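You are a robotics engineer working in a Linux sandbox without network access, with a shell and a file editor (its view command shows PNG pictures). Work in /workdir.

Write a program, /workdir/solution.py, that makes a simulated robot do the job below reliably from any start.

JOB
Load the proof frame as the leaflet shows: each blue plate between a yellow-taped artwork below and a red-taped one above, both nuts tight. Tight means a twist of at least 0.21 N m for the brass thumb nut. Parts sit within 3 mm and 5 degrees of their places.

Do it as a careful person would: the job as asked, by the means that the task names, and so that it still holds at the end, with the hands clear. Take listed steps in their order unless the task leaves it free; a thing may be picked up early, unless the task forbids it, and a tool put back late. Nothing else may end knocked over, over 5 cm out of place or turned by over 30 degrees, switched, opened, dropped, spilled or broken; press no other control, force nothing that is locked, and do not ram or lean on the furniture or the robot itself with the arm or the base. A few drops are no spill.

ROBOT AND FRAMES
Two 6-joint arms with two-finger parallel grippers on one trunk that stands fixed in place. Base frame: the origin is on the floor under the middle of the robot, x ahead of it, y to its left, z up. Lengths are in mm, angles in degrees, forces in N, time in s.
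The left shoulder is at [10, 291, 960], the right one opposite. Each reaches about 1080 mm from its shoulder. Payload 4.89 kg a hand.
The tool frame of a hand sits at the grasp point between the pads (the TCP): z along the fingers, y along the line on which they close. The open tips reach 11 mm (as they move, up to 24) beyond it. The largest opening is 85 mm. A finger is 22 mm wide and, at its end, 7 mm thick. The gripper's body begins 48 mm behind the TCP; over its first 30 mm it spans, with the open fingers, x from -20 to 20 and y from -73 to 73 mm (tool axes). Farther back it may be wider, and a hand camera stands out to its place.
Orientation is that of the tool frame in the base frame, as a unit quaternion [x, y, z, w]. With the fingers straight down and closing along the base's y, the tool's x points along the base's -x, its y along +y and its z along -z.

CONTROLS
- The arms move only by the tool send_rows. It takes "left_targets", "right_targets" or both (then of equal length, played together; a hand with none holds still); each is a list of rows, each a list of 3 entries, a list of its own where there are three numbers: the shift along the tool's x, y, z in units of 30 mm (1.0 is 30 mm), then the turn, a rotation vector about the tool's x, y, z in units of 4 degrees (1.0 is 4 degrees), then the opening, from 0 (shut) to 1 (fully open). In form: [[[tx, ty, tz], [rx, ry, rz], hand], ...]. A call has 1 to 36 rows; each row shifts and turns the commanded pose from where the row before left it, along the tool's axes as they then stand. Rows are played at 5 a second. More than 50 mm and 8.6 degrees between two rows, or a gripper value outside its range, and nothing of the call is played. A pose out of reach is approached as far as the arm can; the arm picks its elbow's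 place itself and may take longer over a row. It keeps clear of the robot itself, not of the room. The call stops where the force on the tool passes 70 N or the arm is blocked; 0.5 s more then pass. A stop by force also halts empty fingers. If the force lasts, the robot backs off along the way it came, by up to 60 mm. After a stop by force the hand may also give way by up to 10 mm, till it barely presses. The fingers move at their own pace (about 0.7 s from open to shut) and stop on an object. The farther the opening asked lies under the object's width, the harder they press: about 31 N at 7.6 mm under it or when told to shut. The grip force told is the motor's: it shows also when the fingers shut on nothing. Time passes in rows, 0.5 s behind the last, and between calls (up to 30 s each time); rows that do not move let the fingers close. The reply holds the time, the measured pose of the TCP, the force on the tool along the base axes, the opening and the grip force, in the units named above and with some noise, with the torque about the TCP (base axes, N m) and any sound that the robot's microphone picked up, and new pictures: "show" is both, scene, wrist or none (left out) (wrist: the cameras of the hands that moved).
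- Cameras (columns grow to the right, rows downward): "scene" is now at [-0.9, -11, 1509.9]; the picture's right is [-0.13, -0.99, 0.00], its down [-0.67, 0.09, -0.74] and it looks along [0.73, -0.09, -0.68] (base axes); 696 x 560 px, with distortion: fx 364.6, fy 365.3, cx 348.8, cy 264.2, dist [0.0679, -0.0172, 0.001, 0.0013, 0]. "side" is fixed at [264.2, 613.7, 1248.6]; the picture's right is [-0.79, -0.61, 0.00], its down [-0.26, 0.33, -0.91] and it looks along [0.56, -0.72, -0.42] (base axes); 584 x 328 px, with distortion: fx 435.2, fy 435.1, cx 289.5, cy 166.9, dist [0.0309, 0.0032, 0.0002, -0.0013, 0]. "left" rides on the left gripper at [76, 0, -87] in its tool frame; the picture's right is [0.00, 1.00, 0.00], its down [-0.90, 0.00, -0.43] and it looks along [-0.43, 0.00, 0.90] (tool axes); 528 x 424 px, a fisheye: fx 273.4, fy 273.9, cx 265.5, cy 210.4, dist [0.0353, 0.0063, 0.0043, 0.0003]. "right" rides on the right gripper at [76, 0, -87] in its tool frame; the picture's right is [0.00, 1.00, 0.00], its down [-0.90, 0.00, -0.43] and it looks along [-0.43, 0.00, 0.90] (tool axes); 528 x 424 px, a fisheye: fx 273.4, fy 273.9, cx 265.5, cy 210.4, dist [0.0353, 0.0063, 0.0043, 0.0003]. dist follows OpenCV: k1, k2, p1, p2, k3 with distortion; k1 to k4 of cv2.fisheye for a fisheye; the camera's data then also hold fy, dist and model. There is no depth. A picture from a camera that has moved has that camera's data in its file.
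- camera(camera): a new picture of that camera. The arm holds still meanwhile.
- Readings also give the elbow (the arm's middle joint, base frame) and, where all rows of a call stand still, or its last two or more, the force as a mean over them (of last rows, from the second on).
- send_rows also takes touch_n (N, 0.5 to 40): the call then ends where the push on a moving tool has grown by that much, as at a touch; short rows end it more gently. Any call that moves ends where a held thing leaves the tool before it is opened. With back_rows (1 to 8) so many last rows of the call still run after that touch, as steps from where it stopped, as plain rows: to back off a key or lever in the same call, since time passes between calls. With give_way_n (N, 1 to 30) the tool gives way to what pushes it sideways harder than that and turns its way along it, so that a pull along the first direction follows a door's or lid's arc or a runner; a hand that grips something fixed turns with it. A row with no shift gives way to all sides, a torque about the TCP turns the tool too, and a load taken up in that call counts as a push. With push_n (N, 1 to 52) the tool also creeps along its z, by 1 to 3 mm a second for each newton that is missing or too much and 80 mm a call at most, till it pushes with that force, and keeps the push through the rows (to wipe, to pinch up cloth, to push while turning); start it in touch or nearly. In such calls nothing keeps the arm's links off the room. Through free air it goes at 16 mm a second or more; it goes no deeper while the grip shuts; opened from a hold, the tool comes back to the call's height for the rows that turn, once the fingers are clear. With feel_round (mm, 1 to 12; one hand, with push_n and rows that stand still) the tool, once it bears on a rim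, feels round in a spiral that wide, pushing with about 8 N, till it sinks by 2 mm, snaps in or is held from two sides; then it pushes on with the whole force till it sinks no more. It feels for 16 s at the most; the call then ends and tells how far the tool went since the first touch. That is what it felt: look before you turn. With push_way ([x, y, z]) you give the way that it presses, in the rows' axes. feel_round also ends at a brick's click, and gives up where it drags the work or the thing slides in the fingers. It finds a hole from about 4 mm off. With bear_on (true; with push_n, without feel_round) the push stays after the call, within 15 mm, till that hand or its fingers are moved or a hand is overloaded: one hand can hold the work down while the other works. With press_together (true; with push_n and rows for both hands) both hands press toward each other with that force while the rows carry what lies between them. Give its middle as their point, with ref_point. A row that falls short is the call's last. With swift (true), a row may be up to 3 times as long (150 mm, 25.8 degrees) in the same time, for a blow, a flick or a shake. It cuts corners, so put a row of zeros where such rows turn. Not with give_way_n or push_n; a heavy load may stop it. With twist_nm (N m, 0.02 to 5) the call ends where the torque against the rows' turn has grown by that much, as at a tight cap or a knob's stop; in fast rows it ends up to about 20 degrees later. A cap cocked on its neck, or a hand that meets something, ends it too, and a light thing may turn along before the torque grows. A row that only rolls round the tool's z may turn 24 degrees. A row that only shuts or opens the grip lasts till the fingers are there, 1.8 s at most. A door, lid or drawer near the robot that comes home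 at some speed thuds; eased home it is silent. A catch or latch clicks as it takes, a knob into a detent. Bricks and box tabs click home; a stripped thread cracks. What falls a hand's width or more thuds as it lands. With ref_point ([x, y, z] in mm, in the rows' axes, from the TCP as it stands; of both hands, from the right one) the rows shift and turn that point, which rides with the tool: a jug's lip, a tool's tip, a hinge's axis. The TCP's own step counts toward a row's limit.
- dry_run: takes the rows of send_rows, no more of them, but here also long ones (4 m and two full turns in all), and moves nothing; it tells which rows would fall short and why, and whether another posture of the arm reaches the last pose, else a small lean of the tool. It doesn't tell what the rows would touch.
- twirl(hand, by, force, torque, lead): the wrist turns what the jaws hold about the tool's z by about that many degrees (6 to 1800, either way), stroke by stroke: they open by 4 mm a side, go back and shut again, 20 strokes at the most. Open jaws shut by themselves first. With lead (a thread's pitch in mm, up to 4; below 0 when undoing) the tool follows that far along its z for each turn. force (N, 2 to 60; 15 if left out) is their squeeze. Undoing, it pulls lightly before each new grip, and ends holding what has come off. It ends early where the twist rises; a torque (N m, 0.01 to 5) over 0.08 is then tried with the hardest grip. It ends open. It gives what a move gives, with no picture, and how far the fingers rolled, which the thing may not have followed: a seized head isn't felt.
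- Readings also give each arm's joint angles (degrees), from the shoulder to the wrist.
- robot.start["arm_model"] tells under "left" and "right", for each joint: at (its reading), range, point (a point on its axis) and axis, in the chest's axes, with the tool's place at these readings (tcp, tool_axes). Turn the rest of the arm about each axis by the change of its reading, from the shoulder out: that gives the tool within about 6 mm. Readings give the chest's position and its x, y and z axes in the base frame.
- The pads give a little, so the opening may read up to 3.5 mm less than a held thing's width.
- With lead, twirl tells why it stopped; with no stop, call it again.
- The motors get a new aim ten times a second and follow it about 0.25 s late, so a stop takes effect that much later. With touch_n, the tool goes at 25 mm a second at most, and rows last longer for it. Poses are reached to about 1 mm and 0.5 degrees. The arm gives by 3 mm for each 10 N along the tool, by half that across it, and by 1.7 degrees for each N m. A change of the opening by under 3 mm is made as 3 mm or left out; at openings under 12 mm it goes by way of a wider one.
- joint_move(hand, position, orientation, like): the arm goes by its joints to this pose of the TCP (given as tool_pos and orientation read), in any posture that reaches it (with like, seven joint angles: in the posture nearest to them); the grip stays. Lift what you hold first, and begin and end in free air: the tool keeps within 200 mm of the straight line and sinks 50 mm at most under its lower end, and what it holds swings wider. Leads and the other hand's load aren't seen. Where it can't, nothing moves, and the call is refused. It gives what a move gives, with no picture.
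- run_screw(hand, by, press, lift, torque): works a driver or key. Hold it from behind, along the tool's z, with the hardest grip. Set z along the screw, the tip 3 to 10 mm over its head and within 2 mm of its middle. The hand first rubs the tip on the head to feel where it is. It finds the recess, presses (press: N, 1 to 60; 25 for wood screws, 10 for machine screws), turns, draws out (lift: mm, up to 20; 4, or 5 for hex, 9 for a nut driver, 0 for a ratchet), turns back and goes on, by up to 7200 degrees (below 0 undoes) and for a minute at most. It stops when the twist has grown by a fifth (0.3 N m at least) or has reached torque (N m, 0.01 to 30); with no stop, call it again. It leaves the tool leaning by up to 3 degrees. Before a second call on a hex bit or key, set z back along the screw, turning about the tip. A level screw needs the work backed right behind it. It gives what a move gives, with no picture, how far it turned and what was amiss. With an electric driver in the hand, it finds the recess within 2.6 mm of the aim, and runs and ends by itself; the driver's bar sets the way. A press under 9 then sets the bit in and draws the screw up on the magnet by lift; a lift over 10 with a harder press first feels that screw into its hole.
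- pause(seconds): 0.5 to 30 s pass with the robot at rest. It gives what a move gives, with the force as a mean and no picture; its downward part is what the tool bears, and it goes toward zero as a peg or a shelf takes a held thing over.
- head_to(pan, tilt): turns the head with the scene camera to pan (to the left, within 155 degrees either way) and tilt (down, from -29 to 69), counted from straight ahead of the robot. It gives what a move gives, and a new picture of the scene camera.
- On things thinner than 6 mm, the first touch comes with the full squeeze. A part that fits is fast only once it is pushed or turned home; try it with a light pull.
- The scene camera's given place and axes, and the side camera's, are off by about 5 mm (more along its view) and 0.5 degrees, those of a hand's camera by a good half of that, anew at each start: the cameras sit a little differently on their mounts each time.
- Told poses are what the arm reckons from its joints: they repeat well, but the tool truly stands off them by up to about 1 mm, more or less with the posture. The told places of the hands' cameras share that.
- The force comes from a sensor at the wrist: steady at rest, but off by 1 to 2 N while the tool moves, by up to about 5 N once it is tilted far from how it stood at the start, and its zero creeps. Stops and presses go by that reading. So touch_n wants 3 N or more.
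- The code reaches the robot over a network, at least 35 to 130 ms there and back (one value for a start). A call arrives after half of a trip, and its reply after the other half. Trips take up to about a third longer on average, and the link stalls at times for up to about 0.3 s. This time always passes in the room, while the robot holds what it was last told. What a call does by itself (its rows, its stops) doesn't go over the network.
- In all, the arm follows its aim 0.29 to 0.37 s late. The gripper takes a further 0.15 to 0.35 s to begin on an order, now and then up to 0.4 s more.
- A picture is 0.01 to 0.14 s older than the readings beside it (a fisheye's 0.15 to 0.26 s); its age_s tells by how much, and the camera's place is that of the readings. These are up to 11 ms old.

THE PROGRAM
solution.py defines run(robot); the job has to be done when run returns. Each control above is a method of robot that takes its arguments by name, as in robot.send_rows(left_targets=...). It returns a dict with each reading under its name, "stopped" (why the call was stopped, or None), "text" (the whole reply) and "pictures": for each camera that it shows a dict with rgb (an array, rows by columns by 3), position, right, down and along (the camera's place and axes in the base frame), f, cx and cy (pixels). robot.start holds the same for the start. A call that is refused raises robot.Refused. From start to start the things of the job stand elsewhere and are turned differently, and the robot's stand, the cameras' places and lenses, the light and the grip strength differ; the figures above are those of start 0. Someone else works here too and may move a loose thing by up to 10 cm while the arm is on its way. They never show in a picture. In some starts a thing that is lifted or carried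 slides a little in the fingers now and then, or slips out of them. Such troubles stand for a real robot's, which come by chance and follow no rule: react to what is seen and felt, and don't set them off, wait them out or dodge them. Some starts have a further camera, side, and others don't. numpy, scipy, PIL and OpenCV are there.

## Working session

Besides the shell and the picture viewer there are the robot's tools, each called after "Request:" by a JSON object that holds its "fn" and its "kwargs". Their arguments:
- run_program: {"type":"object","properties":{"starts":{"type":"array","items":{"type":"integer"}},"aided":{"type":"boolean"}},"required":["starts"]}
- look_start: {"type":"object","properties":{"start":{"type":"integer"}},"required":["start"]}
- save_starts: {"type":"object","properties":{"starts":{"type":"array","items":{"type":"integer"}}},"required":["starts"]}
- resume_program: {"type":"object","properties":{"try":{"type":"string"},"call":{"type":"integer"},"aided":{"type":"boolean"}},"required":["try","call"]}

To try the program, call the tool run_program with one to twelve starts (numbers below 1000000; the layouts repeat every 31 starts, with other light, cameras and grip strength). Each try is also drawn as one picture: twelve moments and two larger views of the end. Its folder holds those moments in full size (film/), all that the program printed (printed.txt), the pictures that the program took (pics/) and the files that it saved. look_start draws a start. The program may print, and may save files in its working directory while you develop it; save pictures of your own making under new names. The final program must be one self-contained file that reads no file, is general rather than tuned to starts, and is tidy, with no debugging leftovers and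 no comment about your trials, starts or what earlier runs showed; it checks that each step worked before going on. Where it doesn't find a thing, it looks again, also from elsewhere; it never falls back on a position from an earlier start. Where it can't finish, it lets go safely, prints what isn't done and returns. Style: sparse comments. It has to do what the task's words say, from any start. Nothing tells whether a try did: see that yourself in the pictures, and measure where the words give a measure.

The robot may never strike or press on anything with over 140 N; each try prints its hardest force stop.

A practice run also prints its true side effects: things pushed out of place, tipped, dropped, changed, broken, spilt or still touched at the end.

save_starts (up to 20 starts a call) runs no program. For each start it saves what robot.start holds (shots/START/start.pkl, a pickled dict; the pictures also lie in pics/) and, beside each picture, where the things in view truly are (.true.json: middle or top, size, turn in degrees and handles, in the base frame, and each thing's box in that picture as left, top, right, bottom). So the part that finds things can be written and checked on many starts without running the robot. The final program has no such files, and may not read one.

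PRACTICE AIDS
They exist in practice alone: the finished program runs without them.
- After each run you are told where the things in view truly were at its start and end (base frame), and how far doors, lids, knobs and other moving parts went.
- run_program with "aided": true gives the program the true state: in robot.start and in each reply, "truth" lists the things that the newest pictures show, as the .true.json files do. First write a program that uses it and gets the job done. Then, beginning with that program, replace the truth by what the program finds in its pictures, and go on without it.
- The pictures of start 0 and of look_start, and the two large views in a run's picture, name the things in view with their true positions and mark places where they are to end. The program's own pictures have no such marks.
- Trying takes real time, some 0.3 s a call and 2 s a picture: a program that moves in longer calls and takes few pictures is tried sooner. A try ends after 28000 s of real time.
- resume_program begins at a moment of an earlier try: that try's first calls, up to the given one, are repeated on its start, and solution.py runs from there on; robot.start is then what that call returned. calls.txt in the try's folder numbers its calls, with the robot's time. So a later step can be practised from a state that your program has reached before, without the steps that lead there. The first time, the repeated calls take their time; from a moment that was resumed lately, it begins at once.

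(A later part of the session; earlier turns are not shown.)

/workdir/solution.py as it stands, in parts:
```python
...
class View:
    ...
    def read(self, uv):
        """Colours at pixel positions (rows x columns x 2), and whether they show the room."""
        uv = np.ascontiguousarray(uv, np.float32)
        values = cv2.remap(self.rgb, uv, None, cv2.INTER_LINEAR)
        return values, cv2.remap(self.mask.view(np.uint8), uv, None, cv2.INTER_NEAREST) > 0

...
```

View /workdir/tmp/m397.png

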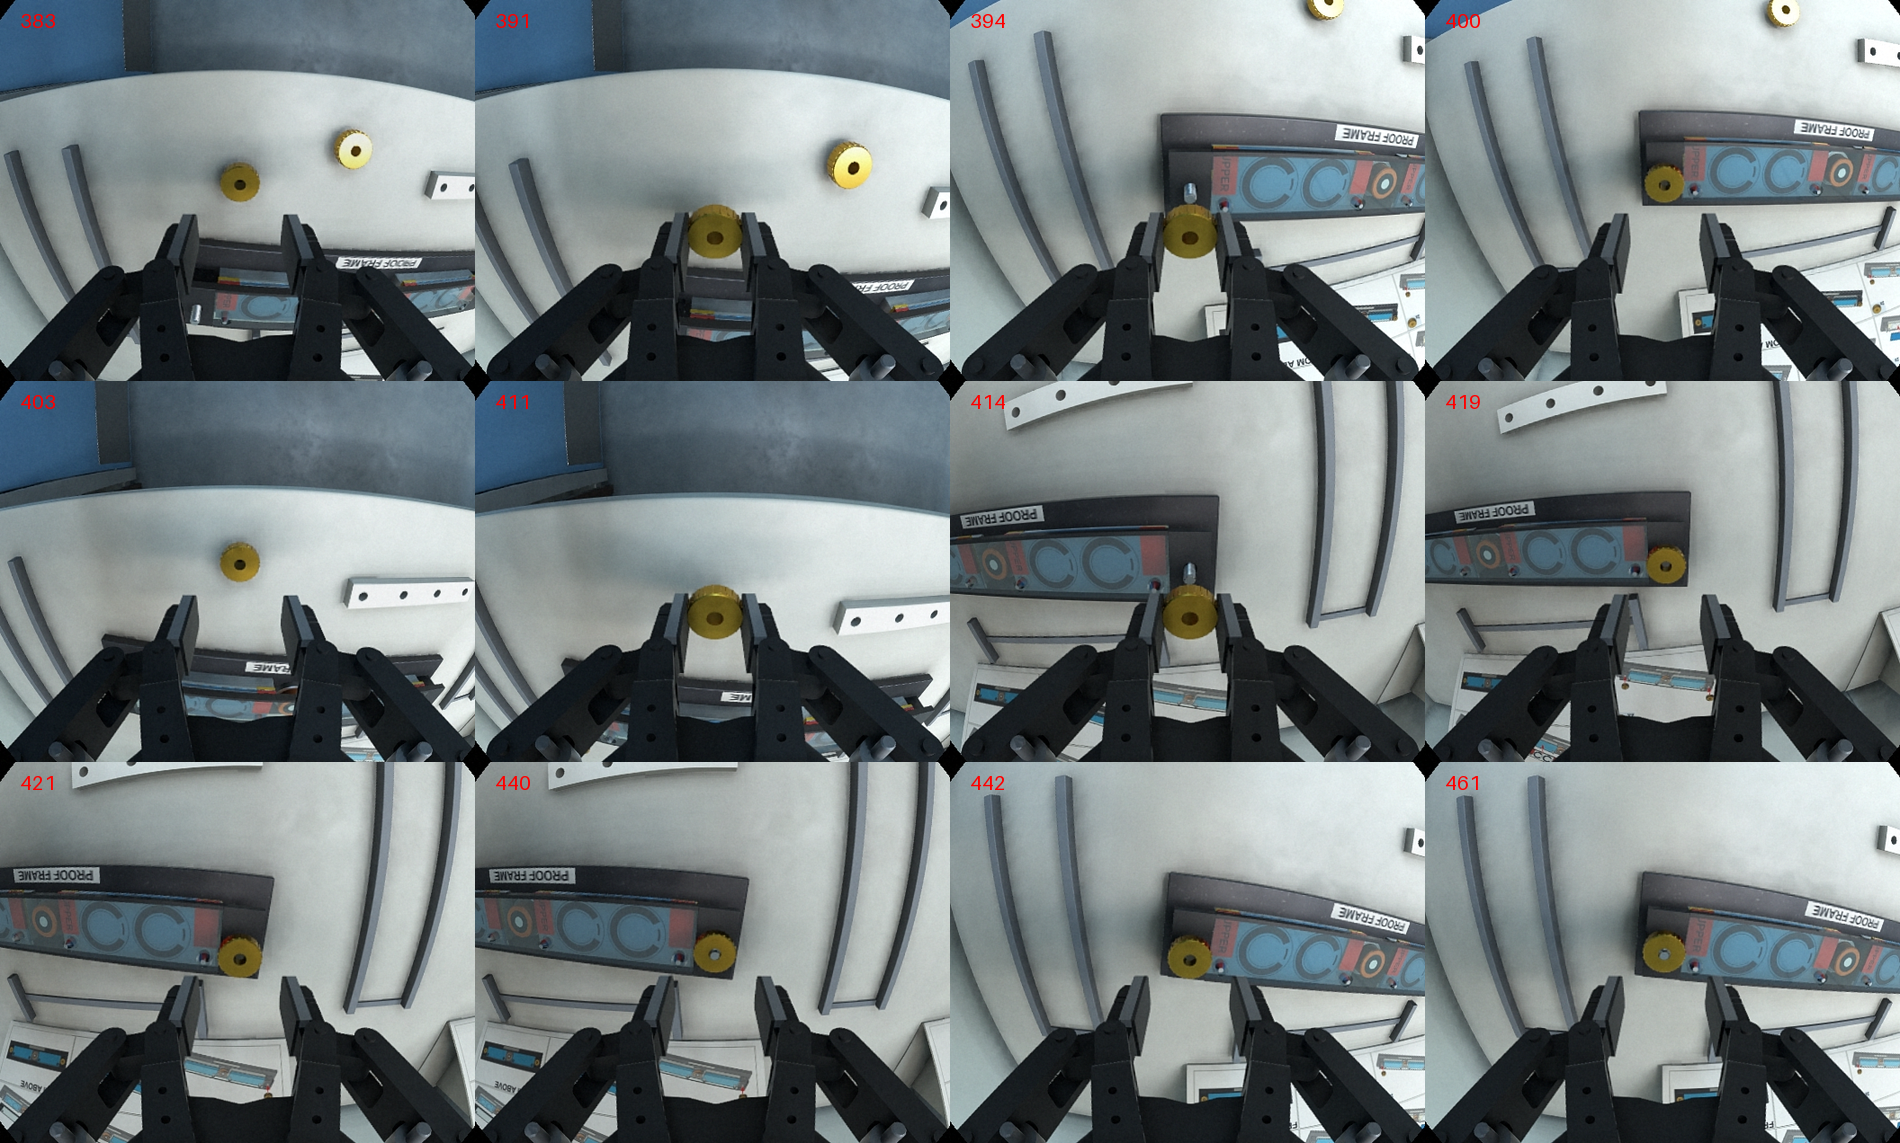

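View /workdir/tmp/m.png

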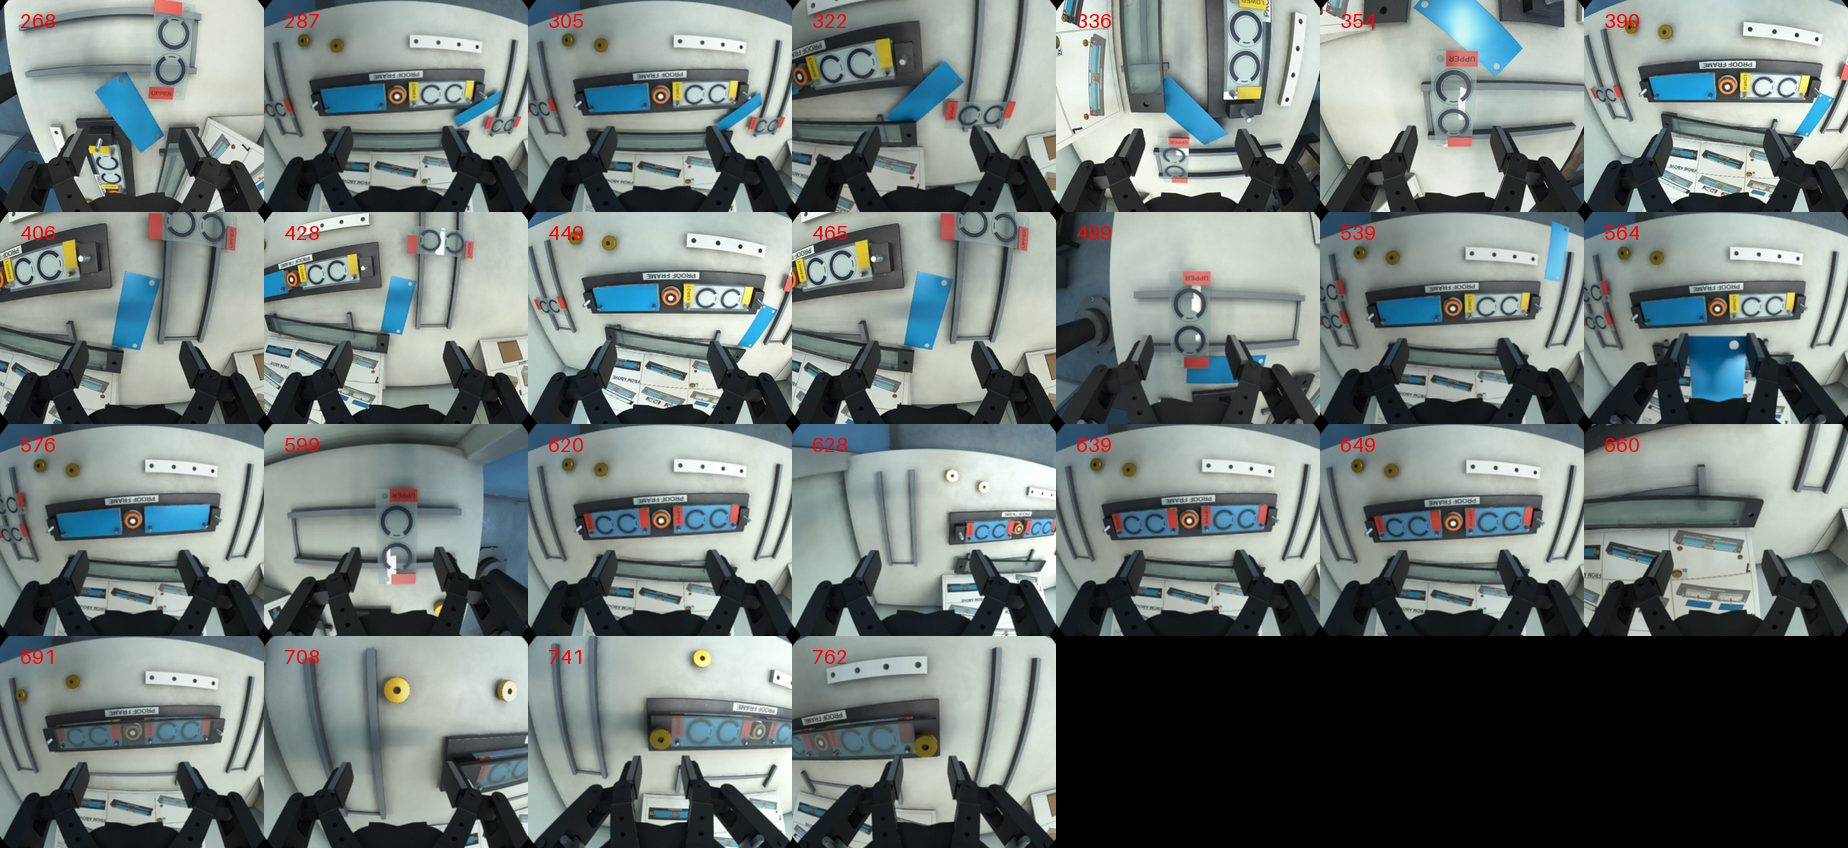

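```bash
cd /workdir && cmp solution.py old/solution_clean_090.py && echo "identical to tested build" && python3 -c "import ast;ast.parse(open('solution.py').read());print('parses')" && grep -nE "open\(|imwrite|\.save\(|pickle|truth|np\.load" solution.py; wc -l solution.py
```

```text
identical to tested build
parses
2229 solution.py
```

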